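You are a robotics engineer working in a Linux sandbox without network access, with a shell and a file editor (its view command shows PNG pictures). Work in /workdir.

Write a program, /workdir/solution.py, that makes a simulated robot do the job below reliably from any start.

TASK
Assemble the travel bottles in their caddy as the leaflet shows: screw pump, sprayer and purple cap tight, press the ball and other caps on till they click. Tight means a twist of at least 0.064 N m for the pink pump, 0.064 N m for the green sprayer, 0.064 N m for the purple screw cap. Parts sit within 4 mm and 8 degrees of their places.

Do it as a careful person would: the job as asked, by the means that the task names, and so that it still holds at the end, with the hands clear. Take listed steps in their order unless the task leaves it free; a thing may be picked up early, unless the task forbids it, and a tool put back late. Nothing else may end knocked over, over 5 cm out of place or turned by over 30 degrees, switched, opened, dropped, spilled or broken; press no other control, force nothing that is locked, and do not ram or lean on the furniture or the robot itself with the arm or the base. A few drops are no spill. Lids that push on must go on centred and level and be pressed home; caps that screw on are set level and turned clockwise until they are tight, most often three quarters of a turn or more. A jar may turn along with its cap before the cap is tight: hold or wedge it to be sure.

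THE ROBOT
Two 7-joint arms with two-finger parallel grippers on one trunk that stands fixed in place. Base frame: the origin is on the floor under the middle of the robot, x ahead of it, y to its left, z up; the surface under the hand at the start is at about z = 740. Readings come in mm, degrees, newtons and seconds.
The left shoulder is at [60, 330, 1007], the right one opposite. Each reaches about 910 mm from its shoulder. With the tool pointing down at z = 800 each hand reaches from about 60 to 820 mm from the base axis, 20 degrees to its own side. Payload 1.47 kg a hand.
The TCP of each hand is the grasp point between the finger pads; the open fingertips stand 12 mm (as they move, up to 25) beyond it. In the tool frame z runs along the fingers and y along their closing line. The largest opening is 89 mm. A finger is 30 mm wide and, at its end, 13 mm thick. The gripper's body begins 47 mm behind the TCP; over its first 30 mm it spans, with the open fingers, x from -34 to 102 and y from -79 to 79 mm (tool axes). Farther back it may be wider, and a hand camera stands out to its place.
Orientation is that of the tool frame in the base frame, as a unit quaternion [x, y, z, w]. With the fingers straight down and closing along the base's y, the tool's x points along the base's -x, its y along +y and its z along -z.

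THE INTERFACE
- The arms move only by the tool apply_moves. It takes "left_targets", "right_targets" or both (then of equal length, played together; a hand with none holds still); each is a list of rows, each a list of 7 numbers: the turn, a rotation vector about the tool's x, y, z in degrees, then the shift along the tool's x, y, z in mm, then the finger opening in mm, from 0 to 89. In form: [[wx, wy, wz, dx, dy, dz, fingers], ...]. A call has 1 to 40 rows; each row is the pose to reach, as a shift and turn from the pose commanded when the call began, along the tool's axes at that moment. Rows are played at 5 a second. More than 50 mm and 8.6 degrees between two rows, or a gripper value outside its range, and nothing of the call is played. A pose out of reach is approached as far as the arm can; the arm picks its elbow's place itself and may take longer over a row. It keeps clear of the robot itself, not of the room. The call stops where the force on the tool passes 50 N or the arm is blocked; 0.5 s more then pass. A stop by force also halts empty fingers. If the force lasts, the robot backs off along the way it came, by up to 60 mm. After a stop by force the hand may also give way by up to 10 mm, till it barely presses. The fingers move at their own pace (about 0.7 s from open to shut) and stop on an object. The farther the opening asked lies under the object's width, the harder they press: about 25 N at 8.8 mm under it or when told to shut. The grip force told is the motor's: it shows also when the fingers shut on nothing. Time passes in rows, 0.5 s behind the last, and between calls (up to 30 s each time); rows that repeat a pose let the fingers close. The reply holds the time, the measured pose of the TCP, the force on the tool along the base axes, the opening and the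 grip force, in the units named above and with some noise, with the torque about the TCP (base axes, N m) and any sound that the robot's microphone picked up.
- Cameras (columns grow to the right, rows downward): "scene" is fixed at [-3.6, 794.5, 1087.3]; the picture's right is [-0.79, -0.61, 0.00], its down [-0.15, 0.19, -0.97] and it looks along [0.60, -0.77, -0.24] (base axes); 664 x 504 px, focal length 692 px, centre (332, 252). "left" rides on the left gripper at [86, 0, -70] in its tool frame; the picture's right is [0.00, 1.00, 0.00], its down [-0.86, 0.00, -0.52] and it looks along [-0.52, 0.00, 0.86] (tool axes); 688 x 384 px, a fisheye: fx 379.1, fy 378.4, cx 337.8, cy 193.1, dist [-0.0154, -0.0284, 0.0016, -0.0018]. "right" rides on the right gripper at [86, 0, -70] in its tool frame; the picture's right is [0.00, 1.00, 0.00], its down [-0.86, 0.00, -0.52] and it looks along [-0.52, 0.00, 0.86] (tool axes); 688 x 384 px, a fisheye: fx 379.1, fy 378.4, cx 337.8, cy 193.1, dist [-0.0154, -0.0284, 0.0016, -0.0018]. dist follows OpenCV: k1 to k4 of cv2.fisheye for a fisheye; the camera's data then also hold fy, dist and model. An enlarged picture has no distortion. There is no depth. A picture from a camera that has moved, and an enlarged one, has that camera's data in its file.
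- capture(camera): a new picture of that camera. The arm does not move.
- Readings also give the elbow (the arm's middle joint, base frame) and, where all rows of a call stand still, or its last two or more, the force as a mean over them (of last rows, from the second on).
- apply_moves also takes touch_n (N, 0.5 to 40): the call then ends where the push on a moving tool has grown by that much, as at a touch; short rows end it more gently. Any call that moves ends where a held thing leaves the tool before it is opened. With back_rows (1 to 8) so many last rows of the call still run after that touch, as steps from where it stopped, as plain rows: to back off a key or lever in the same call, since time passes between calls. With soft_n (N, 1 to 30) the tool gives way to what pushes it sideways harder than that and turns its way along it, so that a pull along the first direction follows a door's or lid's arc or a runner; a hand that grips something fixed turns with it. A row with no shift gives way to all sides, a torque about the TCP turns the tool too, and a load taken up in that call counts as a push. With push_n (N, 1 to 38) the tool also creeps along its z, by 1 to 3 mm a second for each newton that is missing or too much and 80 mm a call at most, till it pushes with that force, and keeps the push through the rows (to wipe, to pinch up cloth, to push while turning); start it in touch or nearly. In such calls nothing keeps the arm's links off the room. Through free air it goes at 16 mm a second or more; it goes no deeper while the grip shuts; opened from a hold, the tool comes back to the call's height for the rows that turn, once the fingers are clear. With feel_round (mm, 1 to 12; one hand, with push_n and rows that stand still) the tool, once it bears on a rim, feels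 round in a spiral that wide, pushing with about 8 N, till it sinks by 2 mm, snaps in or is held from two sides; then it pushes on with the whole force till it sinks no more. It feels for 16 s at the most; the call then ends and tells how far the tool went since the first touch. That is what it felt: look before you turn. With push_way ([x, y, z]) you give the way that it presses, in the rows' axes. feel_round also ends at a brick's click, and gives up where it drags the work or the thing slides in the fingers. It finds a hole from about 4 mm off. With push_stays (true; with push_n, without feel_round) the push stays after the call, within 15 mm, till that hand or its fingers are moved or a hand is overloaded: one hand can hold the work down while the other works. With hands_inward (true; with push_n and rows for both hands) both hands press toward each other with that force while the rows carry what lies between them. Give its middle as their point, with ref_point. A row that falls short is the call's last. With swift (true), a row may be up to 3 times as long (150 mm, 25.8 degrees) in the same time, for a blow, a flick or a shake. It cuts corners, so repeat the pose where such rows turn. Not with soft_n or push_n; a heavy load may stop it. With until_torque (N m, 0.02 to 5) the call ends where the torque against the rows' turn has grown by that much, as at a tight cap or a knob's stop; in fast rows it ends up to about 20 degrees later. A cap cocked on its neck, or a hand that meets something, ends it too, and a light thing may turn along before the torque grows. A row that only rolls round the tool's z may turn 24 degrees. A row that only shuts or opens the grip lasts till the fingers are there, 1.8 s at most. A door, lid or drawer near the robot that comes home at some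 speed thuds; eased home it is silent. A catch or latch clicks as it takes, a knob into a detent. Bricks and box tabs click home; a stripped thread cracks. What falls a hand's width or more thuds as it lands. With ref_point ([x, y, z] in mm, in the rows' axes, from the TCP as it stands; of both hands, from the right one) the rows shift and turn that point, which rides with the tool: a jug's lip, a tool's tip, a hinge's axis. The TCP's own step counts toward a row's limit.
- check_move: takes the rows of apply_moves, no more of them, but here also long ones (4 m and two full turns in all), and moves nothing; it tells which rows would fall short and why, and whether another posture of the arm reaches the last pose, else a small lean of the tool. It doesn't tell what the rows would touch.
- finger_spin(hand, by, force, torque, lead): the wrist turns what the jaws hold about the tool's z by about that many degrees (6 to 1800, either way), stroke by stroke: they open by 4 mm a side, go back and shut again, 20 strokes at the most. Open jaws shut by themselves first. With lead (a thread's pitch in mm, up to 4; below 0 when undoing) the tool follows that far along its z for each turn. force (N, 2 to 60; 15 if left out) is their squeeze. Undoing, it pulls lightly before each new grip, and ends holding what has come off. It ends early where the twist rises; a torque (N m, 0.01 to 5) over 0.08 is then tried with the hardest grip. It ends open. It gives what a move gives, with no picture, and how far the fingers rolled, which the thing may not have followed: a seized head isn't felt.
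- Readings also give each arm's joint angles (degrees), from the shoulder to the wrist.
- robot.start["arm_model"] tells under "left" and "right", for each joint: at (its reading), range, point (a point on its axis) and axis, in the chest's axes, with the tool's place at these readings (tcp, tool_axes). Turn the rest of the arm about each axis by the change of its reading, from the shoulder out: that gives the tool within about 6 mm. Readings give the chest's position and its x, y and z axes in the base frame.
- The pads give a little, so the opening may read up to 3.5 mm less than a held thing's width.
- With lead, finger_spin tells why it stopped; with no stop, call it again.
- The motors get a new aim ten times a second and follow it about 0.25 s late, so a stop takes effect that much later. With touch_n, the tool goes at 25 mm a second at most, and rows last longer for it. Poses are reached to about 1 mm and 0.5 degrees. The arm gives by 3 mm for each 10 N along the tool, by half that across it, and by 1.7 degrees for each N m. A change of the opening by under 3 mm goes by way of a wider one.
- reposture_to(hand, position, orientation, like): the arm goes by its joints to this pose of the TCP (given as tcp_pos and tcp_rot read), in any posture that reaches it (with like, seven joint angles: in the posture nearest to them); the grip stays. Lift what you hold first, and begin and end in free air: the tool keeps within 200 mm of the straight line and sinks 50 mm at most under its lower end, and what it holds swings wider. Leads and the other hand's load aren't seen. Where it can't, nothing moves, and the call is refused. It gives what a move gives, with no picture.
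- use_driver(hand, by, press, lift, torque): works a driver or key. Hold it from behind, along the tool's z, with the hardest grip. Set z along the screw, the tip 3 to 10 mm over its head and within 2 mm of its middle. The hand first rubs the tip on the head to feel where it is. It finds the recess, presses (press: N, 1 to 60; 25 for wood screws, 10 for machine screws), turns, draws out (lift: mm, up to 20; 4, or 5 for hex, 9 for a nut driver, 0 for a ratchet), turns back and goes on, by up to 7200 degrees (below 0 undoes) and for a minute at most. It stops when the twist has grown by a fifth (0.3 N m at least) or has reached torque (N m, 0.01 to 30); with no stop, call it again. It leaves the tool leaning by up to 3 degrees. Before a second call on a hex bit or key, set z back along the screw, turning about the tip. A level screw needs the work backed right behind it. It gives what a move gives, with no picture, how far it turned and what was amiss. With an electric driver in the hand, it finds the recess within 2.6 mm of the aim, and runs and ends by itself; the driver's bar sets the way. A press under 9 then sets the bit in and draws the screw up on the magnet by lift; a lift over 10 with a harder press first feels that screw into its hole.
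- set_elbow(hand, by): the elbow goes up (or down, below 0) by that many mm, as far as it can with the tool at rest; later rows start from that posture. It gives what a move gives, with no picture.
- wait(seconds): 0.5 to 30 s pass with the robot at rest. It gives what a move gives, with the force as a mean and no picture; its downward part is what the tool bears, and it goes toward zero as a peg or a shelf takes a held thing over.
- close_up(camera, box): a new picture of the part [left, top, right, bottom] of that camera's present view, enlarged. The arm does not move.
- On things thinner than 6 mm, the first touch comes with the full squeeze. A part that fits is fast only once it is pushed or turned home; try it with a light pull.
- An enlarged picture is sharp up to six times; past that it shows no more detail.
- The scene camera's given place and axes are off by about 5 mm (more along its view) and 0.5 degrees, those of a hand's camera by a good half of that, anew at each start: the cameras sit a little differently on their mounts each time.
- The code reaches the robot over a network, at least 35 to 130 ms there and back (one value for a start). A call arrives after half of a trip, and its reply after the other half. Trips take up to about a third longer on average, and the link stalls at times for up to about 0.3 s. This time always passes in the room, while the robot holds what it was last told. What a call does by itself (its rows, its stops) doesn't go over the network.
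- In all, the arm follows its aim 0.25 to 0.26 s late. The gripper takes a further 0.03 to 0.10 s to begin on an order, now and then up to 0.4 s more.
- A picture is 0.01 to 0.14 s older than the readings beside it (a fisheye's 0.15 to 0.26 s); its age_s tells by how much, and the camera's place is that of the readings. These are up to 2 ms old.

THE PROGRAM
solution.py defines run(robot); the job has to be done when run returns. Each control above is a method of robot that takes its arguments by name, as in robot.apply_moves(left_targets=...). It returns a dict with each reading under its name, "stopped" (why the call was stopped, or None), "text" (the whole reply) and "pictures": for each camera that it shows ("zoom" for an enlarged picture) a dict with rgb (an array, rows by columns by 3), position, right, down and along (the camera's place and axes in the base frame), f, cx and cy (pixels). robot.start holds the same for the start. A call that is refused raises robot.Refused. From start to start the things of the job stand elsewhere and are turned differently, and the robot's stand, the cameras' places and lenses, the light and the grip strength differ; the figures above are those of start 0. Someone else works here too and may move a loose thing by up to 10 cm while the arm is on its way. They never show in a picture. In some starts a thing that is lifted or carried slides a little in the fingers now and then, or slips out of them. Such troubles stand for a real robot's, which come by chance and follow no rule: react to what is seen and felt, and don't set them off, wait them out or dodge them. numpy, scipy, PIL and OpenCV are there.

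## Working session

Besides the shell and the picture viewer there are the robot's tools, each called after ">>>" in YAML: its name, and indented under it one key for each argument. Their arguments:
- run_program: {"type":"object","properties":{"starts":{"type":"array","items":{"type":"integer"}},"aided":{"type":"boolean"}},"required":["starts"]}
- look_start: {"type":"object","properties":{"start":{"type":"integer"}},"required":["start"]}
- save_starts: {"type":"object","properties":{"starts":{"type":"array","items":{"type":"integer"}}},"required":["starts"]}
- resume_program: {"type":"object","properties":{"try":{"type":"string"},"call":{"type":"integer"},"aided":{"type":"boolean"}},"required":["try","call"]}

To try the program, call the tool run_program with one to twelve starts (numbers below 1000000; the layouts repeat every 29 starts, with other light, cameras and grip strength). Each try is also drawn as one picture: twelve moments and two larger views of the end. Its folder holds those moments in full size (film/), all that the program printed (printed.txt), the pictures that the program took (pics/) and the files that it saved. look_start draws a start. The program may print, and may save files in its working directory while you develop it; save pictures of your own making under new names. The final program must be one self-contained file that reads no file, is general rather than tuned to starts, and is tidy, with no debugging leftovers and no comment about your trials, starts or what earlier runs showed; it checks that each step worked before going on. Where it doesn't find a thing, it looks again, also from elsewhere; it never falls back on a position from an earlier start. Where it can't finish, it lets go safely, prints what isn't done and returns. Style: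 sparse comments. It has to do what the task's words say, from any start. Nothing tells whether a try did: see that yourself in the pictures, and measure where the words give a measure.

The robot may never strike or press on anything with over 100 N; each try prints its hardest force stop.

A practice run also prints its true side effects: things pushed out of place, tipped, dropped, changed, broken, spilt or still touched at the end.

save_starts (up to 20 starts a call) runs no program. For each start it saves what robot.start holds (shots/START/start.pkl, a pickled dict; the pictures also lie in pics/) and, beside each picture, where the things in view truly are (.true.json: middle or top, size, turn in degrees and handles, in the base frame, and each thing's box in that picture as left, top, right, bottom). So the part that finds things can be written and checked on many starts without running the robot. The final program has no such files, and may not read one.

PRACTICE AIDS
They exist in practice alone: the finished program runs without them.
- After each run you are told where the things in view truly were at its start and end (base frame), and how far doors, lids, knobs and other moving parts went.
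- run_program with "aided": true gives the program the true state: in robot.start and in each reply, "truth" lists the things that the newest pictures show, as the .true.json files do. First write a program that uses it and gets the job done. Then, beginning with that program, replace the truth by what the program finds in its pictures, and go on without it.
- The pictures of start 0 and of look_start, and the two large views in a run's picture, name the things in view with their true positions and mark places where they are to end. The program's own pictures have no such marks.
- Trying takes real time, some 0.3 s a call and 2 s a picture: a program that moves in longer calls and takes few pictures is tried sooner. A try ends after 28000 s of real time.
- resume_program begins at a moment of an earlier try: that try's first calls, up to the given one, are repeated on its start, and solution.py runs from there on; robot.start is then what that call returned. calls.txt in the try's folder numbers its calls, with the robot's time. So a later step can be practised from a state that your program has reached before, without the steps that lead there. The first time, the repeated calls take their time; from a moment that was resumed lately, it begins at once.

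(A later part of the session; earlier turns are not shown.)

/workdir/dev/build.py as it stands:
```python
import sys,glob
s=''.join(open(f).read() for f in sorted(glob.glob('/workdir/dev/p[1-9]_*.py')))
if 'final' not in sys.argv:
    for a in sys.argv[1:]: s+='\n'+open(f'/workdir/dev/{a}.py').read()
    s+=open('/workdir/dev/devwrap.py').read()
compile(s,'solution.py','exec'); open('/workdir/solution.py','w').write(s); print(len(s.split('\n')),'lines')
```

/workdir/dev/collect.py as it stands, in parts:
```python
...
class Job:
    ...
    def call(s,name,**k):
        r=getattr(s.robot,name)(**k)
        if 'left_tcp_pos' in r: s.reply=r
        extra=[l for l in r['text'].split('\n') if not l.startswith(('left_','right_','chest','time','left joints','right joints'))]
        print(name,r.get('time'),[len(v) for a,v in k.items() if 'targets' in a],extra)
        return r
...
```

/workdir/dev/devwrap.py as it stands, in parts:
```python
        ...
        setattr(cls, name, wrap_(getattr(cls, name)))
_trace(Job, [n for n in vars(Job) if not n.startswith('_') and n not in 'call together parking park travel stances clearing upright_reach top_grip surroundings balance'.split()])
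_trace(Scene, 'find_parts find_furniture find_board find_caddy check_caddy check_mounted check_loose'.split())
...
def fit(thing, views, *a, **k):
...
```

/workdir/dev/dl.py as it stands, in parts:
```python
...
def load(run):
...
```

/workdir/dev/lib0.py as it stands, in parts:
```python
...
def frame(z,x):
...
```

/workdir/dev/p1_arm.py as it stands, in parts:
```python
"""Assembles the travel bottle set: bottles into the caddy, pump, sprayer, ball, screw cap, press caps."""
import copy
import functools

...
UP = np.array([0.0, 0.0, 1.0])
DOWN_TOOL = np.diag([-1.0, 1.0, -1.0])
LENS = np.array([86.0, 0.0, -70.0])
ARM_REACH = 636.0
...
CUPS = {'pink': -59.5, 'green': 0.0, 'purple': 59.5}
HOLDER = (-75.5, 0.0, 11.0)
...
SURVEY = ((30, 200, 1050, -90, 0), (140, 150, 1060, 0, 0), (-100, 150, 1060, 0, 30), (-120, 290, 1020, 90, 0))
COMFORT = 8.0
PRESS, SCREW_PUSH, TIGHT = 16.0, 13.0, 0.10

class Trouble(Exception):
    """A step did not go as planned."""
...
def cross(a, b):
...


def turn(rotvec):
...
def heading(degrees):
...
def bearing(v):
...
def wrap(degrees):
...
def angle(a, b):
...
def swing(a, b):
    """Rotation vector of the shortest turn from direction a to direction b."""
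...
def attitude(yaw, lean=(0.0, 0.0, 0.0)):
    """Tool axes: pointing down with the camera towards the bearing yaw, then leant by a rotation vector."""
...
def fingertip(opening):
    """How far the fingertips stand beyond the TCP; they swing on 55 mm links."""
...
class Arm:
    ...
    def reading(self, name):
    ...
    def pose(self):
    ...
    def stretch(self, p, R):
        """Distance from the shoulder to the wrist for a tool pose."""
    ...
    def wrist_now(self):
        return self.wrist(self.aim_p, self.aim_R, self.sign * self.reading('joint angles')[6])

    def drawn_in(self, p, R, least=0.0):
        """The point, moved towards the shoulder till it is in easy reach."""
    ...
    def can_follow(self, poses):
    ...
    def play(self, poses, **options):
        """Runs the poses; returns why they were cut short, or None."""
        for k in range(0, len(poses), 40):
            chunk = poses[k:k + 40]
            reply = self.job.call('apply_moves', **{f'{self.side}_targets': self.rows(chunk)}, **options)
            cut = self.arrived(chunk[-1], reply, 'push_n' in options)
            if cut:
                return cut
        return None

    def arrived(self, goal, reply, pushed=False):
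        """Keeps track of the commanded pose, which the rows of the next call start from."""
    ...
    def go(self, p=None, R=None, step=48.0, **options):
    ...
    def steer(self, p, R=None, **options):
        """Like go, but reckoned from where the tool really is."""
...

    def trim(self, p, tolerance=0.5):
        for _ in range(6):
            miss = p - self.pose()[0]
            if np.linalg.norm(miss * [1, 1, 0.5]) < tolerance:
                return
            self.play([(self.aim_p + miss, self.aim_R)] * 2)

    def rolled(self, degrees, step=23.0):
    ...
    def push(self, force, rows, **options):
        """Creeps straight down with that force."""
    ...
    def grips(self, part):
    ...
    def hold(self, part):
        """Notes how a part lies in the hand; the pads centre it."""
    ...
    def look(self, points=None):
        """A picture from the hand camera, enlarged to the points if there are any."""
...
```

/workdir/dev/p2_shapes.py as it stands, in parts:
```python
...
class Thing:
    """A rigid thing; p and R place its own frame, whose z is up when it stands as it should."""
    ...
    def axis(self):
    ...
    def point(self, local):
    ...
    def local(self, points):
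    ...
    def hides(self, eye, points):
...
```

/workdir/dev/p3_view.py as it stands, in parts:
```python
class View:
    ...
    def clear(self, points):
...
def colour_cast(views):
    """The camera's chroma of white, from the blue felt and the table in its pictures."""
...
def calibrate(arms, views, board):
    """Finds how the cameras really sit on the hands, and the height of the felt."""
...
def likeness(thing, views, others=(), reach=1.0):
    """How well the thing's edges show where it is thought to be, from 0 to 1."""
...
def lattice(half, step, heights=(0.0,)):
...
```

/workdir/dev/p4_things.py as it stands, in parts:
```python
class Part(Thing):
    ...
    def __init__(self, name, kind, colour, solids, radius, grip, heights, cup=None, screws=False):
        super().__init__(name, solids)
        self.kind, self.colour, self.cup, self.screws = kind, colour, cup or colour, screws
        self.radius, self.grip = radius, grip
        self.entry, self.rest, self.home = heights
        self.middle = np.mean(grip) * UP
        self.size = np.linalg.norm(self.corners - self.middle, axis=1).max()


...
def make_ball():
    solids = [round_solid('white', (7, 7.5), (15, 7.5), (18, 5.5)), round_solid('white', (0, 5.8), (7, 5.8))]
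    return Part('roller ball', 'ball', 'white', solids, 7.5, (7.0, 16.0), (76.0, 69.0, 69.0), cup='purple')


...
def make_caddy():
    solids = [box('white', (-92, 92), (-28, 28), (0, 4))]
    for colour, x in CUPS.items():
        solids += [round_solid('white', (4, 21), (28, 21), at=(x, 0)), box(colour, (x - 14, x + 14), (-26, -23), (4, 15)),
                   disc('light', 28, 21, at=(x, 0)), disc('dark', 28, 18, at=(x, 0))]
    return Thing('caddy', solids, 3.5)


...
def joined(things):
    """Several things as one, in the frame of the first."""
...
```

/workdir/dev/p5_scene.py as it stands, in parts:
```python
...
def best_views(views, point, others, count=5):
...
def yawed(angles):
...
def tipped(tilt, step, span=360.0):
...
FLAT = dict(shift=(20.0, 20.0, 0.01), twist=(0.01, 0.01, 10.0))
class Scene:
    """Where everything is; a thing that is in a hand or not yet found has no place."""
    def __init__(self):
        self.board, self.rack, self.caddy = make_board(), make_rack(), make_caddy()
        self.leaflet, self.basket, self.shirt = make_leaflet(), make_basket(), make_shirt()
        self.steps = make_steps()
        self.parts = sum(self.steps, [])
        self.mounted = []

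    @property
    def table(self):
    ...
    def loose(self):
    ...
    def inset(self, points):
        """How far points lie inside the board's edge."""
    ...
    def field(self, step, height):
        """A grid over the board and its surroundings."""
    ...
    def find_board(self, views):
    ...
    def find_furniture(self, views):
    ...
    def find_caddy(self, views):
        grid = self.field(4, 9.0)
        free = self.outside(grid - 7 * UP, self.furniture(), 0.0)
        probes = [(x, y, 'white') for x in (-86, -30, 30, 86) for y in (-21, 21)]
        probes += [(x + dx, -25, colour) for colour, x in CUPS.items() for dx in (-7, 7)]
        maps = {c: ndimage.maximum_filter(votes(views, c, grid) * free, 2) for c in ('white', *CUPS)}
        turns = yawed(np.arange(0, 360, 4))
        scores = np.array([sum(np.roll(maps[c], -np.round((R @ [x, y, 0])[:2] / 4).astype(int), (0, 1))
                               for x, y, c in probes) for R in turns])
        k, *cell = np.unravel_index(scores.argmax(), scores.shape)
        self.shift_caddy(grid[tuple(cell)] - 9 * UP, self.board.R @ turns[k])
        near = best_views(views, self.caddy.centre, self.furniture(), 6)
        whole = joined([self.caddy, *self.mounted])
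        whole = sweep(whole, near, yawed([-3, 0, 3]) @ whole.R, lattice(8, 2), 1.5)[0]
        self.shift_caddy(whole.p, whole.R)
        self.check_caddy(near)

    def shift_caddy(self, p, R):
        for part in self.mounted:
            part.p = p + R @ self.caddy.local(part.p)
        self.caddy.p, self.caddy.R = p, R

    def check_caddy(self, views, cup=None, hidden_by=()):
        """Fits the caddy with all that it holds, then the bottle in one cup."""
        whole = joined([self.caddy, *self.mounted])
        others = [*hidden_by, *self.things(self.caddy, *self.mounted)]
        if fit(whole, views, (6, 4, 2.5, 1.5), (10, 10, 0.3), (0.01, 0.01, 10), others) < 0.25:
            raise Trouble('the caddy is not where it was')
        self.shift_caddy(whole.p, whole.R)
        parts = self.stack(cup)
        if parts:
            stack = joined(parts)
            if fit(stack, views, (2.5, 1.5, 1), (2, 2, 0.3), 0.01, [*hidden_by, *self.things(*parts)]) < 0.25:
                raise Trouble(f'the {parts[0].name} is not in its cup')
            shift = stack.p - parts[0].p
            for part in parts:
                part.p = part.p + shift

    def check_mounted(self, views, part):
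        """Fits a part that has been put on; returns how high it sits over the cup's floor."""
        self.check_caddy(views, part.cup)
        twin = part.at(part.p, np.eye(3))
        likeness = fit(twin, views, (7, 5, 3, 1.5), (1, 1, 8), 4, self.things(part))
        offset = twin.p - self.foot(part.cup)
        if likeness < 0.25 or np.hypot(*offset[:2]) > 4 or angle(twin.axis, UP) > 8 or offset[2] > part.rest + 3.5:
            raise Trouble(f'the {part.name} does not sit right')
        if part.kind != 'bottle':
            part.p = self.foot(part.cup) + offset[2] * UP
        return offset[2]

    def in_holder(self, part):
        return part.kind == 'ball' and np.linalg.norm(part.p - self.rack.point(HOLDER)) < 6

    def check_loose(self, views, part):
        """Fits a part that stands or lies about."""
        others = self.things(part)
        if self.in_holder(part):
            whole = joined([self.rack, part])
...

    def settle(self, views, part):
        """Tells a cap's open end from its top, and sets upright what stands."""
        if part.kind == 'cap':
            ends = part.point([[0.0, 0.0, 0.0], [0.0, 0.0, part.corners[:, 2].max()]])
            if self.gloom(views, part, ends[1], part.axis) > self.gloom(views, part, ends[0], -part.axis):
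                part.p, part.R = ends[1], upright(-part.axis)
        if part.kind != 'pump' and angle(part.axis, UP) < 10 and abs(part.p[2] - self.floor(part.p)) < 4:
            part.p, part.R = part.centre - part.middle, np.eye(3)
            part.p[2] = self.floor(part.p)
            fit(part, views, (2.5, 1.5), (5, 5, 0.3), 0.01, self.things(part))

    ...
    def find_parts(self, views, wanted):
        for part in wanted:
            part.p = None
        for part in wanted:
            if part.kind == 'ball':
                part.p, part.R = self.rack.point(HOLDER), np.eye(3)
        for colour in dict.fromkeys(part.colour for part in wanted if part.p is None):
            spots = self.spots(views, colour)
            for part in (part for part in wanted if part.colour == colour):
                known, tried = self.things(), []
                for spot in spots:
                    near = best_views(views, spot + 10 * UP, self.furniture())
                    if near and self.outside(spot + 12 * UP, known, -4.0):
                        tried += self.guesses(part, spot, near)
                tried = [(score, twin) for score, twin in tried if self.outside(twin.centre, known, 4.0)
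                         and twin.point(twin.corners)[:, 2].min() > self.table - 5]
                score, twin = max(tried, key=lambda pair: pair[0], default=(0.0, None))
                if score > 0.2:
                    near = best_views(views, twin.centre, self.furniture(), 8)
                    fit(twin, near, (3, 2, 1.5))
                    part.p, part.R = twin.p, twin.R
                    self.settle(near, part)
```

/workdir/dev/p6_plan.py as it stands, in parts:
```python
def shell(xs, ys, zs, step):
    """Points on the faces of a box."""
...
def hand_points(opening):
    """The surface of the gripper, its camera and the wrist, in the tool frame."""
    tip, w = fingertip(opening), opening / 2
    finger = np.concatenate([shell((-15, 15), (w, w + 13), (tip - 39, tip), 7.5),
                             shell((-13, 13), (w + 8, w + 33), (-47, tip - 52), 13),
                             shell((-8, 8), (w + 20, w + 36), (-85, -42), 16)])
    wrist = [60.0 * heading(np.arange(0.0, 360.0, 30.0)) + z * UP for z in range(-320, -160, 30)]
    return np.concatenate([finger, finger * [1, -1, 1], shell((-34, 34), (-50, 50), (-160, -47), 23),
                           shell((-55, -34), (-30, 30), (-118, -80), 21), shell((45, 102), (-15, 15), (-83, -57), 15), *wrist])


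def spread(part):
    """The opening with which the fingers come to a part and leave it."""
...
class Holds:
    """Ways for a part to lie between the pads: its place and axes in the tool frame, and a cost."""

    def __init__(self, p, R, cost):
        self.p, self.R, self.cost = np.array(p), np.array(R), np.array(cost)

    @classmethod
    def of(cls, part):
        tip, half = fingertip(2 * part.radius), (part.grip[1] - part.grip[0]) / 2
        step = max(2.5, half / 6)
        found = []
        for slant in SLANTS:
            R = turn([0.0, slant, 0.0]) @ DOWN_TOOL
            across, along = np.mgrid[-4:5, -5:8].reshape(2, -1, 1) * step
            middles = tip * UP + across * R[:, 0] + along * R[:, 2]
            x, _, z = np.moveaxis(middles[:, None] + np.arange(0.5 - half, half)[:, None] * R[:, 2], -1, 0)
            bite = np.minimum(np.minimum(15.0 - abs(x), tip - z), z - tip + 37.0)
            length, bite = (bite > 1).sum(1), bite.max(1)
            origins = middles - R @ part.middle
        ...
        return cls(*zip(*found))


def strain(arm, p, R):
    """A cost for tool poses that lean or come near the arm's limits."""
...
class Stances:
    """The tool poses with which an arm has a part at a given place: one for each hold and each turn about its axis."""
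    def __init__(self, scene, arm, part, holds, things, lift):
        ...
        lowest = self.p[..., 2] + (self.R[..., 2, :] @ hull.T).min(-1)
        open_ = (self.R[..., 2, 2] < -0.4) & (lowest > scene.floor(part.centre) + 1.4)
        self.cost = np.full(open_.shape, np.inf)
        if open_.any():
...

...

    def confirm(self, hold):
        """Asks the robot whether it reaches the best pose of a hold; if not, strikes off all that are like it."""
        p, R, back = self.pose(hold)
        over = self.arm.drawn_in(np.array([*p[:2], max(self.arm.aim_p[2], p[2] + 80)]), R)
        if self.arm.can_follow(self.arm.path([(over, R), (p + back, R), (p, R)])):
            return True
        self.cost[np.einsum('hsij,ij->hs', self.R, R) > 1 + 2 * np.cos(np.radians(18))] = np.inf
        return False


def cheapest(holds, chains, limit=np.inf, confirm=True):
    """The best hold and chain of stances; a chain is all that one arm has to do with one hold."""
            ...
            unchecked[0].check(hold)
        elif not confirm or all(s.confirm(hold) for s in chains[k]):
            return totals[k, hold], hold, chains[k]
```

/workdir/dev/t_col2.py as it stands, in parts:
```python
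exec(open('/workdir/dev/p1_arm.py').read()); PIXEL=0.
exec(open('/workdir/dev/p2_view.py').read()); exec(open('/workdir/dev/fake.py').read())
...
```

View /workdir/dev/v.png

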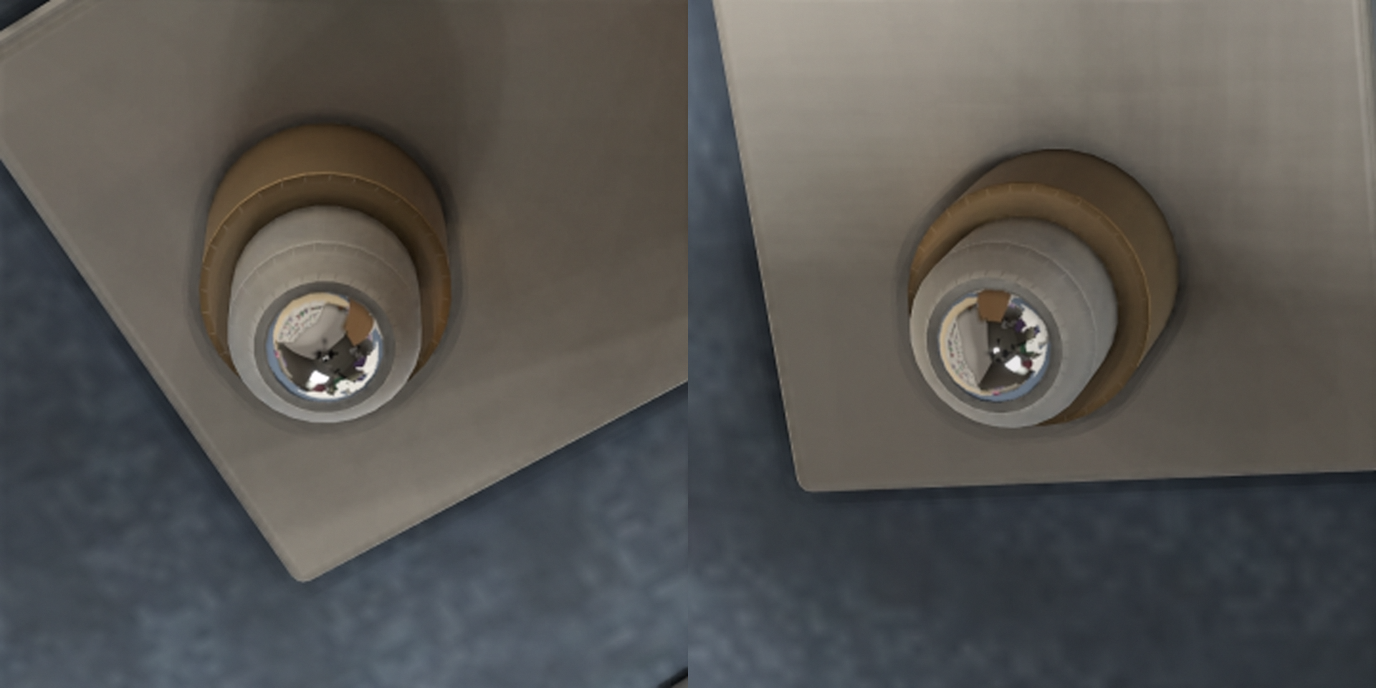

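```bash
cd /workdir/dev; mkdir -p bak; cp p*.py bak/; python3 - <<'E'
import re
def sub(f,a,b,n=1):
    s=open(f).read(); assert s.count(a)>=1,(f,a); open(f,'w').write(s.replace(a,b) if n==0 else s.replace(a,b,n))
# arm
sub('p1_arm.py','''    def trim(self, p, tolerance=0.5):
        for _ in range(6):
            miss = p - self.pose()[0]
            if np.linalg.norm(miss * [1, 1, 0.5]) < tolerance:
                return
            self.play([(self.aim_p + miss, self.aim_R)] * 2)
''','''    def trim(self, p, tolerance):
        for _ in range(5):
            miss = p - self.pose()[0]
            size = np.linalg.norm(miss * [1, 1, 0.5])
            if size < tolerance:
                return
            self.play([(self.aim_p + miss * (0.9 if size > 1.5 else 0.5), self.aim_R)] * 2)
''')
sub('p1_arm.py','import copy\n','import collections\nimport copy\n')
# things
sub('p4_things.py',"7.5, (7.0, 16.0), (76.0","7.5, (10.5, 17.0), (76.0")
sub('p4_things.py',"    return Thing('caddy', solids, 3.5)","    caddy = Thing('caddy', solids, 3.5)\n    caddy.radius = 21.0\n    return caddy")
# plan
sub('p6_plan.py',"shell((-15, 15), (w, w + 13), (tip - 39, tip), 7.5)","shell((-15, 15), (w - 5, w + 13), (tip - 39, tip), 7.5)")
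sub('p6_plan.py',"    wrist = [60.0 * heading(np.arange(0.0, 360.0, 30.0)) + z * UP for z in range(-320, -160, 30)]",
"    wrist = [r * heading(np.arange(0.0, 360.0, 10.0)) + z * UP\n             for z, r in ((-180, 70), (-195, 100), (-205, 125), (-230, 135), (-260, 135), (-290, 135))]")
sub('p6_plan.py','"""The surface of the gripper, its camera and the wrist, in the tool frame."""','"""The surface of the closing fingers, the gripper, its camera and the room the wrist may take, in the tool frame."""')
sub('p6_plan.py',"(lowest > scene.floor(part.centre) + 1.4)","(lowest > scene.support(part) + 1.4)")
sub('p6_plan.py','''        p, R, back = self.pose(hold)
        over =''','''        p, R, back = self.pose(hold)
        self.arm.job.make_room(self.arm)
        over =''')
sub('p6_plan.py','''        self.cost[np.einsum('hsij,ij->hs', self.R, R) > 1 + 2 * np.cos(np.radians(18))] = np.inf
        return False
''','''        self.shun(R, np.inf)
        return False

    def shun(self, R, cost):
        self.cost[np.einsum('hsij,ij->hs', self.R, R) > 1 + 2 * np.cos(np.radians(18))] += cost
''')
E
python3 - <<'E'
s=open('/workdir/dev/p5_scene.py').read()
a=s.index("    def shift_caddy(self, p, R):"); b=s.index("    def settle(self, views, part):")
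new='''    def shift_caddy(self, p, R):
        for part in self.mounted:
            part.p = p + R @ self.caddy.local(part.p)
        self.caddy.p, self.caddy.R = p, R

    def check_caddy(self, views, cup=None, hidden_by=()):
        """Fits the caddy with all that it holds, then the bottle in one cup."""
        carried = [part for part in self.mounted if part not in hidden_by]
        whole = joined([self.caddy, *carried])
        if fit(whole, views, others=[*hidden_by, *self.things(self.caddy, *self.mounted)], **FLAT) < 0.25:
            raise Trouble('the caddy is not where it was')
        self.shift_caddy(whole.p, whole.R)
        parts = [part for part in carried if part.cup == cup]
        if parts:
            stack = joined(parts)
            if fit(stack, views, (2.5, 1.5, 1), (2, 2, 0.01), 0.01, [*hidden_by, *self.things(*parts)]) < 0.25:
                raise Trouble(f'the {parts[0].name} is not in its cup')
            shift = stack.p - parts[0].p
            for part in self.stack(cup):
                part.p = part.p + shift

    def sits(self, part, foot):
        offset = part.p - foot
        return np.hypot(*offset[:2]) < 4 and angle(part.axis, UP) < 8 and part.home - 4 < offset[2] < part.rest + 3.5

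    def check_mounted(self, views, part):
        """Fits a part that has been put on; returns how high it sits over the cup's floor."""
        self.check_caddy(views, part.cup, [part])
        foot = self.caddy.point([CUPS[part.cup], 0.0, 4.0]) if part.kind == 'bottle' else self.foot(part.cup)
        twin = part.at(part.p, np.eye(3))
        if fit(twin, views, (7, 5, 3, 1.5), (0.3, 0.3, 8), 2, self.things(part)) < 0.2 or not self.sits(twin, foot):
            self.mounted.remove(part)
            raise Trouble(f'the {part.name} does not sit right')
        if part.kind != 'bottle':
            part.p = np.array([*foot[:2], twin.p[2]])
        return twin.p[2] - foot[2]

    def in_holder(self, part):
        return part.kind == 'ball' and np.linalg.norm(part.p - self.rack.point(HOLDER)) < 6

    def support(self, part):
        """The height that the fingers must stay over when they hold the part."""
        floor = self.floor(part.centre)
        return part.p[2] + 7.0 if part.kind == 'ball' and part.p[2] > floor + 9 and part.axis[2] > 0.9 else floor

    def check_loose(self, views, part):
        """Fits a part that stands or lies about; one view only tells how it has moved over the table."""
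        others = self.things(part)
        if self.in_holder(part):
            whole = joined([self.rack, part])
            fit(whole, views, (4, 2.5, 1.5), (3, 3, 0.01), (0.01, 0.01, 0.3), self.things(part, self.rack))
            part.p = whole.point(HOLDER)
            self.ball_out = likeness(part, views) < 0.2
            there = not self.ball_out
        elif len(views) == 1:
            there = fit(part, views, (4, 2.5, 1.5), (4, 4, 0.01), (0.01, 0.01, 3), others) > 0.25
        else:
            there = fit(part, views, others=others) > 0.3
            self.settle(views, part)
        if not there:
            raise Trouble(f'the {part.name} is not where it was')

'''
s=s[:a]+new+s[b:]
s=s.replace("        self.mounted = []\n","        self.mounted = []\n        self.ball_out = False\n",1)
s=s.replace("        self.check_caddy(near)\n","""        self.check_caddy(near)
        for bottle in self.steps[0]:
            if bottle in self.mounted and likeness(bottle, near, self.things(bottle), 2.0) < 0.2:
                self.mounted = [part for part in self.mounted if part.cup != bottle.cup]
""",1)
s=s.replace("            if part.kind == 'ball':\n                part.p, part.R = self.rack","            if part.kind == 'ball' and not self.ball_out:\n                part.p, part.R = self.rack")
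s=s.replace("angle(part.axis, UP) < 10 and abs(part.p[2] - self.floor(part.p)) < 4","angle(part.axis, UP) < 15 and abs(part.p[2] - self.floor(part.p)) < 4")
s=s.replace("""                         and twin.point(twin.corners)[:, 2].min() > self.table - 5]
""","""                         and twin.point(twin.corners)[:, 2].min() > self.table - 5]
                if part.tried:
                    twin = self.seat(part)
                    tried.append((fit(twin, best_views(views, twin.centre, []), (7, 4, 2.5), others=known), twin))
""")
s+='''
    def shelves(self, part, arms):
        """Ways for a part to rest on the freest spots of the board."""
        grid = self.field(20, 0.0).reshape(-1, 3)
        grid = grid[self.inset(grid) > 40]
        room = np.min([t.gap(grid + 10 * UP, 100.0) for t in self.things(part)], 0)
        score = room - np.max([np.linalg.norm((grid - arm.shoulder)[:, :2], axis=1) for arm in arms], 0).clip(520) / 4
        places = []
        for _ in range(2):
            spot = grid[score.argmax()]
            score[np.linalg.norm(grid - spot, axis=1) < 80] = -np.inf
            places += [part.at(spot, np.eye(3))] * (part.kind != 'pump')
            places += [part.at(spot + part.radius * UP - R @ part.middle, R) for R in tipped(90, 45)]
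        return places
'''
open('/workdir/dev/p5_scene.py','w').write(s)
s=open('/workdir/dev/p4_things.py').read()
s=s.replace("        self.entry, self.rest, self.home = heights\n","        self.entry, self.rest, self.home = heights\n        self.tried = []\n")
open('/workdir/dev/p4_things.py','w').write(s)
E
cat > /workdir/dev/p7_job.py <<'E'


class Job:
    def __init__(self, robot):
        self.robot, self.reply = robot, robot.start
        self.arms = [Arm(self, 'left'), Arm(self, 'right')]
        self.scene = Scene()
        self.holds = {part.name: Holds.of(part) for part in self.scene.parts}
        self.finished, self.setbacks = [], collections.Counter()
        self.clicked = self.unsure = False

    def call(self, name, **arguments):
        reply = getattr(self.robot, name)(**arguments)
        if 'left_tcp_pos' in reply:
            self.reply = reply
        self.clicked |= 'snap' in reply['text'] or 'click' in reply['text']
        return reply

    # Getting about

    def together(self, goals):
        paths = [arm.path([goal]) for arm, goal in zip(self.arms, goals)]
        count = max(map(len, paths))
        rows = {f'{arm.side}_targets': arm.rows(path + path[-1:] * (count - len(path))) for arm, path in zip(self.arms, paths)}
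        reply = self.call('apply_moves', **rows)
        for arm, path in zip(self.arms, paths):
            arm.arrived(path[-1], reply)

    def parking(self, arm):
        p = np.array([260.0, 520.0 * arm.sign, 1060.0])
        return p, attitude(arm.outward(p))

    def park(self, arm):
        if np.linalg.norm(arm.aim_p - self.parking(arm)[0]) > 20:
            self.route(arm, *self.parking(arm))

    def make_room(self, arm):
        self.park(self.arms[arm is self.arms[0]])

    def travel(self, arm, p, R):
        self.make_room(arm)
        self.route(arm, p, R)

    def route(self, arm, p, R):
        """Goes to a pose by the lowest way that is clear; far ways lead over all loose things."""
        scene, points = self.scene, arm.points()
        things = scene.things()
        ends, axes = np.array([arm.aim_p, p]), np.array([arm.aim_R, R])
        need = min(14.0, scene.room(points, ends, axes, things).min() - 2.0)
        heights = ends[:, 2]
        if np.linalg.norm((p - arm.aim_p)[:2]) > 80:
            heights = np.maximum(heights, scene.board.p[2] + 130.0 - (axes[:, 2] @ points.T).min(1))
        for rise, draw in ((0, 0), (40, 0), (40, 80), (100, 40), (160, 140)):
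            over = [np.array([*q[:2], max(z, heights.min() + rise)]) for q, z in zip(ends, heights)]
            over = [arm.drawn_in(q, M, draw) if q[2] > end[2] else q for q, M, end in zip(over, axes, ends)]
            goals = [(over[0], arm.aim_R)] * 2 * int(over[0][2] > ends[0, 2]) + [(over[1], R)]
            goals += [(over[1], R), (p, R)] * int(over[1][2] > p[2])
            fine_p, fine_R = (np.array(column) for column in zip(*arm.path(goals, 16.0)))
            if scene.room(points, fine_p, fine_R, things).min() >= need and arm.can_follow(arm.path(goals)):
                if arm.play(arm.path(goals)):
                    raise Trouble(f'the {arm.side} arm was stopped on its way')
                return
        raise Trouble(f'the {arm.side} arm finds no clear way')

    # Looking

    def survey_views(self, shift):
        """Pictures of the board and its surroundings from both hands, high above it."""
        views = []
        for x, y, z, yaw, lean in SURVEY:
            goals = []
            for arm in self.arms:
                R = attitude(yaw * arm.sign, [0.0, -lean, 0.0])
                p = self.scene.board.p * [1, 1, 0] + [x + shift, y * arm.sign, z]
                goals.append((arm.drawn_in(p, R), R))
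            self.together(goals)
            views += [arm.look() for arm in self.arms]
        return views

    def first_survey(self):
        self.together([(np.array([300.0, 170.0 * arm.sign, 1080.0]), attitude(-160.0 * arm.sign)) for arm in self.arms])
        views = [arm.look() for arm in self.arms]
        self.balance(views)
        self.scene.find_board(views)
        views += self.survey_views(0.0)
        self.balance(views)
        calibrate(self.arms, views, self.scene.board)
        self.scene.find_furniture(views)
        self.find_all(views)

    def balance(self, views):
        for arm in self.arms:
            arm.cast = colour_cast([view for view in views if view.arm is arm])
        for view in views:
            view.layers.clear()

    def find_all(self, views):
        self.together([self.parking(arm) for arm in self.arms])
        self.scene.find_caddy(views)
        self.finished = [part for part in self.finished if part in self.scene.mounted]
        held = [arm.part for arm in self.arms]
        self.scene.find_parts(views, [part for part in self.scene.loose() if part not in held])
        self.unsure = False

    def survey(self, shift):
        for arm in self.arms:
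            self.park(arm)
        self.find_all(self.survey_views(shift))

    def examine(self, arm, thing, points):
        """Two enlarged pictures of a thing from different sides."""
        scene, target = self.scene, points.mean(0)
        outward = arm.outward(target)
        leans, yaws = np.mgrid[0:46:15, -135:136:22.5].reshape(2, -1)
        R = attitude(outward + yaws, -leans[:, None] * heading(outward + 90.0))
        p = target - 130.0 * R[:, :, 2]
        eyes = p + R @ LENS
        probes = thing.centre + lattice(8, 8, (6.0,))
        hidden = [np.any([t.hides(eye, probes) for t in scene.things(thing)], 0).mean() for eye in eyes]
        cost = strain(arm, p, R) + 6 * np.array(hidden)
        cost[scene.room(arm.points(), p, R, scene.things()) < 15] = np.inf
        sight = cross(eyes - target, thing.axis) if abs(thing.axis[2]) < 0.7 else eyes - target
        pairs = abs(yaws[:, None] - yaws) / 200 + np.maximum(35 - angle(sight[:, None], sight), 0) / 4
        views, last = [], None
        for _ in range(6):
            total = cost + (pairs[last] if views else (pairs + cost).min(1) + abs(yaws - arm.wrist_now()) / 200)
            k = total.argmin()
            if len(views) == 2 or np.isinf(total[k]):
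                break
            try:
                self.travel(arm, p[k], R[k])
                views, last = views + [arm.look(points)], k
            except Trouble:
                cost[abs(yaws - yaws[k]) + abs(leans - leans[k]) < 25] = np.inf
        if not views:
            raise Trouble(f'no good view of the {thing.name}')
        return views

    # Planning

    def taking(self, arm, part, *without):
        lift = 80.0 if part.kind == 'pump' and part.axis[2] > 0.7 else 55.0
        stances = Stances(self.scene, arm, part, self.holds[part.name], self.scene.things(part, *without), lift)
        for R in part.tried:
            stances.shun(R, 1.0)
        return stances

    def seating(self, arm, part, holds):
        """Stances for a part on its seat; they begin where it is clear of what it goes on."""
        scene, seat = self.scene, self.scene.seat(part)
        below = max(t.point(t.corners)[:, 2].max() for t in (scene.caddy, *scene.stack(part.cup)))
        lift = max(35.0, below + 16.0 - seat.p[2] - part.corners[:, 2].min())
        return Stances(scene, arm, seat, holds, scene.things(part), lift)

    def plan(self, part, limit=COMFORT, confirm=True):
        """The best way to bring a part to its seat with one hold."""
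        holds = self.holds[part.name]
        return cheapest(holds, [[self.taking(arm, part), self.seating(arm, part, holds)] for arm in self.arms], limit, confirm)

    def best_shelf(self, part, holds, firsts, limit=3 * COMFORT, onward=True):
        """The best place to put a part down at: firsts has what each arm does with it before, and onward asks that
        it can go on to its seat from there. Returns the plan and the place."""
        scene, own = self.scene, self.holds[part.name]
        seats = [self.seating(arm, part, own) for arm in self.arms]
        best = None
        for place in scene.shelves(part, self.arms):
            there = {arm: Stances(scene, arm, place, holds, scene.things(part), 40.0) for arm in firsts}
            found = cheapest(holds, [[*firsts[arm], there[arm]] for arm in firsts], limit, False)
            if found:
                total = found[0]
                if onward:
                    chains = [[Stances(scene, s.arm, place, own, scene.things(part), 55.0), s] for s in seats]
                    total += (cheapest(own, chains, limit - total, False) or [np.inf])[0]
                if total < limit:
                    limit, best = total, (found, place)
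        return best

    # Taking and putting

    def close_on(self, arm, part, p, R):
        """From over a part, with open fingers: down, and shut."""
        arm.steer(p, R, touch_n=4.0)
        if np.linalg.norm(arm.pose()[0] - p) > 4.0:
            raise Trouble(f'something is in the way to the {part.name}')
        arm.trim(p, 0.9)
        arm.grip(0.0)
        if not arm.grips(part):
            raise Trouble(f'the fingers missed the {part.name}')

    def take(self, part, found):
        _, hold, (stances, *_) = found
        arm, (p, R, back) = stances.arm, stances.pose(hold)
        part.tried.append(R)
        arm.opening = spread(part)
        self.travel(arm, p + back, R)
        before = part.at(part.p, part.R)
        self.scene.check_loose([arm.look(part.point(part.corners))], part)
        change = turn(swing(before.axis, part.axis))
        p, R = part.centre + change @ (p - before.centre), change @ R
        arm.steer(p + 0.5 * back, R)
        self.close_on(arm, part, p, R)
        self.scene.ball_out |= part.kind == 'ball'
        arm.hold(part)
        arm.part, part.p = part, None
        if arm.go(p + back, step=20.0) or not arm.grips(part):
            raise Trouble(f'the {part.name} did not come up')
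        return arm

    def check_load(self, arm, view):
        """Measures how the part lies in the hand; returns how far it has slid."""
        if not arm.grips(arm.part):
            raise Trouble(f'the {arm.part.name} has slipped out')
        before, after = arm.held(), arm.held()
        axes = np.column_stack([cross(view.R[:, 1], before.axis), view.R[:, 1], before.axis])
        if fit(after, [view], (6, 4, 2.5, 1.5), (0.3, 0.5, 2.0), (0.3, 3.0, 0.01), axes=axes) > 0.2:
            arm.hold(after)
        return np.linalg.norm(arm.held().point(before.corners) - before.point(before.corners), axis=1).max()

    def hover(self, arm):
        """Brings the held part over its seat and measures both."""
        scene, part = self.scene, arm.part
        for _ in range(3):
            seat, holds = scene.seat(part), Holds.present(arm)
            stances = self.seating(arm, part, holds)
            if not cheapest(holds, [[stances]]):
                raise Trouble(f'the {part.name} cannot be put on as it is held')
            best = stances.cost[0].argmin()
            apart = abs(wrap(15.0 * (np.arange(stances.cost.shape[1]) - best)))
            others = stances.cost[0] + np.where(apart < 55, np.inf, abs(apart - 90) / 40)
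            views, shown = [], []
            for spin in [others.argmin()] * int(others.min() < COMFORT) + [best]:
                p, R, back = stances.pose(0, spin)
                if spin != best and not stances.reached(0, spin):
                    continue
                self.travel(arm, p + back, R)
                shown.append(arm.held())
                around = scene.foot(part.cup) + lattice(25, 25, (0.0, part.entry))
                views.append(arm.look(np.concatenate([around, shown[-1].point(part.corners)])))
            slid = self.check_load(arm, views[-1])
            scene.check_caddy(views, part.cup, shown)
            if slid < 5 and np.linalg.norm(scene.seat(part).p - seat.p) < 5:
                return
        raise Trouble(f'the {part.name} keeps sliding')

    def insert(self, arm):
        """Lowers the held part onto its seat."""
        part = arm.part
        R = turn(swing(arm.held().axis, UP)) @ arm.pose()[1]
        base = self.scene.foot(part.cup) - R @ arm.load.p
        over = np.array([*base[:2], arm.pose()[0][2]])
        arm.steer(over, R)
        arm.trim(over, 1.2)
        if arm.steer(base + (part.entry + 4.0) * UP, touch_n=3.0):
            raise Trouble(f'the {part.name} met something on its way down')
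        arm.trim(base + (part.entry + 4.0) * UP, 0.5)
        arm.push(4.0, 12 + part.entry - part.rest)
        if arm.pose()[0][2] - base[2] > part.rest + 3.0:
            arm.push(5.0, 5, feel_round=3.0)
        if arm.pose()[0][2] - base[2] > part.rest + 3.0 or not arm.grips(part):
            raise Trouble(f'the {part.name} did not go in')

    def release(self, arm, placed):
        part = arm.part
        arm.grip(spread(part))
        part.p, part.R = placed.p, placed.R
        arm.part = arm.load = None
        arm.go(arm.aim_p + 50.0 * UP, step=25.0)

    def put_on(self, arm):
        scene, part = self.scene, arm.part
        self.hover(arm)
        self.clicked = False
        self.insert(arm)
        if part.kind != 'bottle' and not part.screws and not self.clicked:
            arm.push(PRESS, 12)
        self.release(arm, scene.seat(part))
        scene.mounted.append(part)
        if part.kind == 'bottle' or self.clicked and not part.screws:
            scene.check_mounted([arm.look(self.surroundings(part))], part)
            self.finished.append(part)

    def put_down(self, arm, place):
        """Sets the held part down on the board."""
        part, holds = arm.part, Holds.present(arm)
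        stances = Stances(self.scene, arm, place, holds, self.scene.things(), 40.0)
        if not cheapest(holds, [[stances]]):
            raise Trouble(f'the {part.name} cannot be put down')
        p, R, back = stances.pose(0)
        self.travel(arm, p + back, R)
        arm.steer(p + 6.0 * UP, R, touch_n=3.0)
        arm.push(2.5, 14)
        if arm.pose()[0][2] > p[2] + 6.0:
            raise Trouble(f'something is in the way of the {part.name}')
        self.release(arm, place)

    def shelve(self, arm):
        holds = Holds.present(arm)
        found = self.best_shelf(arm.part, holds, {arm: []}) or self.best_shelf(arm.part, holds, {arm: []}, onward=False)
        if not found:
            raise Trouble(f'no place to put the {arm.part.name} down')
        self.put_down(arm, found[1])

    def relay(self, part, onward):
        """Moves a part to a handier place on the board, if there is a way."""
        firsts = {arm: [self.taking(arm, part)] for arm in self.arms}
        found = self.best_shelf(part, self.holds[part.name], firsts, onward=onward)
        found = found and (cheapest(self.holds[part.name], [found[0][2]]), found[1])
        if found and found[0]:
            self.put_down(self.take(part, found[0]), found[1])
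            return True
        return False

    def study(self, part, arm=None):
        arm = arm or min(self.arms, key=lambda a: np.linalg.norm(part.p - a.shoulder))
        self.scene.check_loose(self.examine(arm, part, part.point(part.corners)), part)

    def free(self, part):
        """Moves a neighbour that keeps the fingers from a part."""
        near = [p for p in self.scene.loose() if p is not part and p.p is not None and p.kind != 'ball']
        for other in sorted(near, key=lambda p: np.linalg.norm(p.centre - part.centre))[:3]:
            if cheapest(self.holds[part.name], [[self.taking(arm, part, other)] for arm in self.arms], COMFORT, False):
                self.study(other)
                if self.relay(other, False):
                    return True
        return False

    def fetch(self, todo):
        """Takes up one of the parts, or makes that easier."""
        scene = self.scene
        seen = [part for part in todo if part.p is not None]
        if not seen:
            raise Trouble(f'the {todo[0].name} is not in sight')
        seen.sort(key=lambda p: self.setbacks[p] + abs(p.axis[2]).round() / 2)
        plans = ((part, self.plan(part, confirm=False)) for part in seen)
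        part, found = next((pair for pair in plans if pair[1]), (seen[0], None))
        self.current = part
        self.study(part, found and found[2][0].arm)
        if scene.sits(part, scene.foot(part.cup)):
            part.R = np.eye(3)
            scene.mounted.append(part)
            return
        found = self.plan(part)
        if not found and (self.relay(part, True) or self.free(part)):
            self.setbacks[part] += 0.5
            return
        found = found or self.plan(part, np.inf)
        if not found:
            raise Trouble(f'no way to bring the {part.name} to its place')
        self.put_on(self.take(part, found))

    # The caddy

    def shortfall(self, p, R):
        """For places of the caddy: by how much its cups are too near the board's edge or too far for the arms."""
        cups = p[:, None] + np.array(list(CUPS.values()))[:, None] * R[:, None, :, 0]
        spare = np.max([ARM_REACH - arm.stretch(cups + 150.0 * UP, DOWN_TOOL) for arm in self.arms], 0)
        return (np.maximum(12 - self.scene.inset(cups), 0) + np.maximum(14 - spare, 0)).max(1)

    def steady_caddy(self):
        """Slides the caddy a little, so that it cannot tip over the board's edge when pressed, and is in reach."""
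        scene, caddy = self.scene, self.scene.caddy
        shifts = lattice(40, 4)
        shifts, turns = (np.array(c) for c in zip(*[(s, a) for s in shifts[np.hypot(*shifts.T[:2]) < 41] for a in range(-24, 25, 4)]))
        now = self.shortfall(caddy.p[None], caddy.R[None])[0]
        cost = self.shortfall(caddy.p + shifts, yawed(turns) @ caddy.R) + np.hypot(*shifts.T[:2]) / 12 + abs(turns) / 10
        steps, rim = np.linspace(0, 1, 6), shell((-92, 92), (-28, 28), (8, 8.1), 8)
        others = scene.things(caddy, *scene.mounted)
        for k in [k for k in np.argsort(cost)[:300] if cost[k] < now - 3]:
            places = [caddy.at(caddy.p + t * shifts[k], yawed(t * turns[k]) @ caddy.R) for t in steps]
            room = scene.room(rim, *(np.array(c) for c in zip(*[(c.p, c.R) for c in places])), others)
            if room.min() > min(room[0], 6.0) - 0.5 and self.drag(places):
                return

    def drag(self, places):
        """Pinches a cup and draws the caddy through the places, if the hand has room."""
        scene, caddy, options = self.scene, self.scene.caddy, []
        for arm, x, flip in [(arm, x, flip) for arm in self.arms for x in CUPS.values() for flip in (0.0, 180.0)]:
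            grip = np.array([x, 0.0, 18.0 + fingertip(42.0)])
            p, R = np.array([c.point(grip) for c in places]), attitude([bearing(c.R[:, 0]) + flip for c in places])
            if scene.room(hand_points(spread(caddy)), p, R, scene.things(caddy)).min() > 2.5:
                options.append((strain(arm, p + 50.0 * UP, R).max() + abs(x) / 100, arm, grip, p, R))
        cost, arm, grip, p, R = min(options, key=lambda option: option[0], default=[np.inf] * 5)
        if np.isinf(cost):
            return False
        arm.opening = spread(caddy)
        self.travel(arm, p[0] + 70.0 * UP, R[0])
        scene.check_caddy([arm.look(caddy.point(caddy.corners))])
        self.close_on(arm, caddy, caddy.point(grip), R[0])
        arm.play([(q - p[0] + arm.aim_p + UP, M) for q, M in zip(p, R)], touch_n=8.0)
        arm.grip(spread(caddy))
        arm.go(arm.aim_p + 70.0 * UP, step=25.0)
        scene.shift_caddy(places[-1].p, places[-1].R)
        scene.check_caddy([arm.look(caddy.point(caddy.corners))])
        return True

    # Fastening

    def top_grip(self, part):
        """Where the tool, pointing down, holds a part that has been put on."""
        return part.p + (max(part.grip[1] - 18.0, 2.5) + fingertip(2 * part.radius)) * UP

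    def surroundings(self, part):
        return self.scene.foot(part.cup) + lattice(20, 20, (20.0, 110.0))

    def free_turn(self, arm, part, p, opening):
        """The widest clockwise sweep of the wrist over a part: its first bearing and its size."""
        yaws = arm.outward(p) + np.arange(135.0, -136.0, -22.5)
        room = self.scene.room(hand_points(opening), np.tile(p - 6.0 * UP, (len(yaws), 1)), attitude(yaws),
                               self.scene.things(*self.scene.stack(part.cup)))
        labels, count = ndimage.label(room > 3.0)
        if not count:
            raise Trouble(f'no room over the {part.name}')
        free = yaws[labels == np.bincount(labels[labels > 0]).argmax()]
        size = min(np.ptp(free), 225.0)
        return free.mean() + size / 2, size

    def handiest(self, p):
        return min(self.arms, key=lambda arm: arm.stretch(p, DOWN_TOOL))

    def fasten(self, part):
        self.current, arm = part, self.handiest(part.p)
        arm.opening = spread(part)
        self.scene.check_mounted(self.examine(arm, part, self.surroundings(part)), part)
        if part.screws:
            self.screw(arm, part)
        elif part.kind != 'bottle':
            self.press(arm, part)
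        self.finished.append(part)

    def press(self, arm, part):
        """Presses a part home with the shut fingertips."""
        top = part.p + (part.corners[:, 2].max() + 3.0 + fingertip(0.0)) * UP
        yaw, size = self.free_turn(arm, part, top, 25)
        arm.opening, self.clicked = 0.0, False
        self.travel(arm, top + 25.0 * UP, attitude(yaw - size / 2))
        arm.steer(top + 2.0 * UP, touch_n=3.0)
        arm.push(4.0, 10)
        arm.push(8.0 if part.kind == 'ball' else PRESS + 6.0, 12)
        arm.go(arm.aim_p + 45.0 * UP, step=25.0)
        arm.grip(spread(part))
        height = self.scene.check_mounted([arm.look(self.surroundings(part))], part)
        if not self.clicked and height > part.home + 1.5:
            raise Trouble(f'the {part.name} did not click')

    def stroke(self, arm, degrees, step):
        """Turns clockwise under pressure; returns how far, and whether the twist stopped it."""
        arm.push(SCREW_PUSH, 5)
        before = arm.reading('joint angles')[6]
        cut = arm.play(arm.rolled(degrees, step), push_n=SCREW_PUSH, until_torque=TIGHT)
        return abs(arm.reading('joint angles')[6] - before), bool(cut) and 'torque' in cut

    def screw(self, arm, part):
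        """Screws a part on till the twist stops a quick stroke and then a slow one."""
        yaw, size = self.free_turn(arm, part, self.top_grip(part), spread(part))
        self.travel(arm, self.top_grip(part) + 45.0 * UP, attitude(yaw))
        stopped = tight = False
        for _ in range(12):
            self.close_on(arm, part, self.top_grip(part), attitude(yaw))
            used = 0.0
            while used < size - 30.0 and not tight:
                turned, cut = self.stroke(arm, *((30.0, 3.0) if stopped else (size - used, 15.0)))
                used, stopped, tight = used + max(turned, 5.0), cut, cut and stopped
            arm.grip(spread(part))
            arm.go(arm.aim_p + 30.0 * UP, step=15.0)
            views = [arm.look(self.surroundings(part))]
            arm.go(R=attitude(yaw - (size if used < size / 2 else 0.0) / 2))
            views.append(arm.look(self.surroundings(part)))
            height = self.scene.check_mounted(views, part)
            if tight and height < part.home + 2.5:
                arm.go(arm.aim_p + 20.0 * UP)
                return
            tight = False
            arm.go(R=attitude(yaw))
        raise Trouble(f'the {part.name} does not get tight')

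    # The whole job

    def withdraw(self):
        """After a setback: the hands let go of what they do not carry, and rise."""
        for arm in self.arms:
            if arm.part and not arm.grips(arm.part):
                arm.part = arm.load = None
            if not arm.part and arm.opening < arm.reading('width') + 1.0:
                arm.grip(min(max(arm.reading('width') + 10.0, 25.0), 89.0))
            if arm.aim_p[2] < 950.0:
                arm.go(arm.drawn_in(arm.aim_p + 70.0 * UP, arm.aim_R), step=25.0)

    def advance(self, todo):
        """Does the next thing towards having the parts of a step fast."""
        carrier = next((arm for arm in self.arms if arm.part), None)
        resting = [part for part in todo if part in self.scene.mounted]
        if carrier and carrier.part in todo and self.setbacks[carrier.part] % 2 >= 1:
            self.put_on(carrier)
            self.unsure = False
        elif carrier:
            self.shelve(carrier)
        elif self.unsure:
            self.survey((0.0, -50.0, 50.0)[int(sum(self.setbacks.values())) % 3])
        elif resting:
            self.fasten(resting[0])
        else:
            self.fetch(todo)

    def inspect(self):
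        """A last look at the top of each bottle."""
        scene = self.scene
        points = scene.caddy.point(shell((-80, 80), (-20, 20), (0, 110), 200))
        views = self.examine(self.handiest(scene.caddy.p), scene.caddy, points + 40.0 * UP)
        for cup in CUPS:
            self.current = part = scene.stack(cup)[-1]
            self.finished.remove(part)
            if scene.check_mounted(views, part) > part.home + 3.0:
                raise Trouble(f'the {part.name} is not home')
            self.finished.append(part)

    def work(self):
        self.first_survey()
        self.current = self.scene.caddy
        while max(self.setbacks.values(), default=0) < PATIENCE:
            steps = [[part for part in step if part not in self.finished] for step in self.scene.steps]
            try:
                if not any(steps):
                    return self.inspect()
                if self.current is self.scene.caddy and not self.unsure:
                    self.steady_caddy()
                self.advance(next(filter(None, steps)))
            except (Trouble, self.robot.Refused) as trouble:
                print(f'Setback: {trouble}.')
                self.setbacks[self.current] += 1
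                self.unsure = True
                self.withdraw()

    def leave(self):
        self.withdraw()
        for arm in self.arms:
            if arm.part:
                self.shelve(arm)
            self.park(arm)


def run(robot):
    job = Job(robot)
    for task in (job.work, job.leave):
        try:
            task()
        except (Trouble, robot.Refused) as trouble:
            print(f'Stopped: {trouble}.')
    missing = [part.name for part in job.scene.parts if part not in job.finished]
    print(f'Not done: {", ".join(missing)}.' if missing else 'All parts are in place and fast.')
E
cd /workdir/dev; python3 - <<'E'
def sub(f,a,b):
    s=open(f).read(); assert s.count(a)>=1,(f,a); open(f,'w').write(s.replace(a,b,1))
sub('p1_arm.py','COMFORT = 8.0\n','COMFORT, PATIENCE = 8.0, 7\n')
sub('p6_plan.py','''    @classmethod
    def of(cls, part):''','''    @classmethod
    def present(cls, arm):
        return cls([arm.load.p], [arm.load.R], [0.0])

    @classmethod
    def of(cls, part):''')
s=open('p6_plan.py').read()
a=s.index("    def confirm(self, hold):"); b=s.index("    def shun(self")
s=s[:a]+'''    def reached(self, hold, spin=None):
        """Asks the robot whether it reaches a pose; if not, strikes off all that are like it."""
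        p, R, back = self.pose(hold, spin)
        self.arm.job.make_room(self.arm)
        over = self.arm.drawn_in(np.array([*p[:2], max(self.arm.aim_p[2], p[2] + 80)]), R)
        if self.arm.can_follow(self.arm.path([(over, R), (p + back, R), (p, R)])):
            return True
        self.shun(R, np.inf)
        return False

'''+s[b:]
s=s.replace("s.confirm(hold)","s.reached(hold)")
open('p6_plan.py','w').write(s)
sub('devwrap.py',"'call together parking park travel stances clearing upright_reach top_grip surroundings balance'","'call together parking park travel make_room taking seating shortfall handiest top_grip surroundings balance work advance'")
E
python3 build.py
```

```text
1747 lines
```

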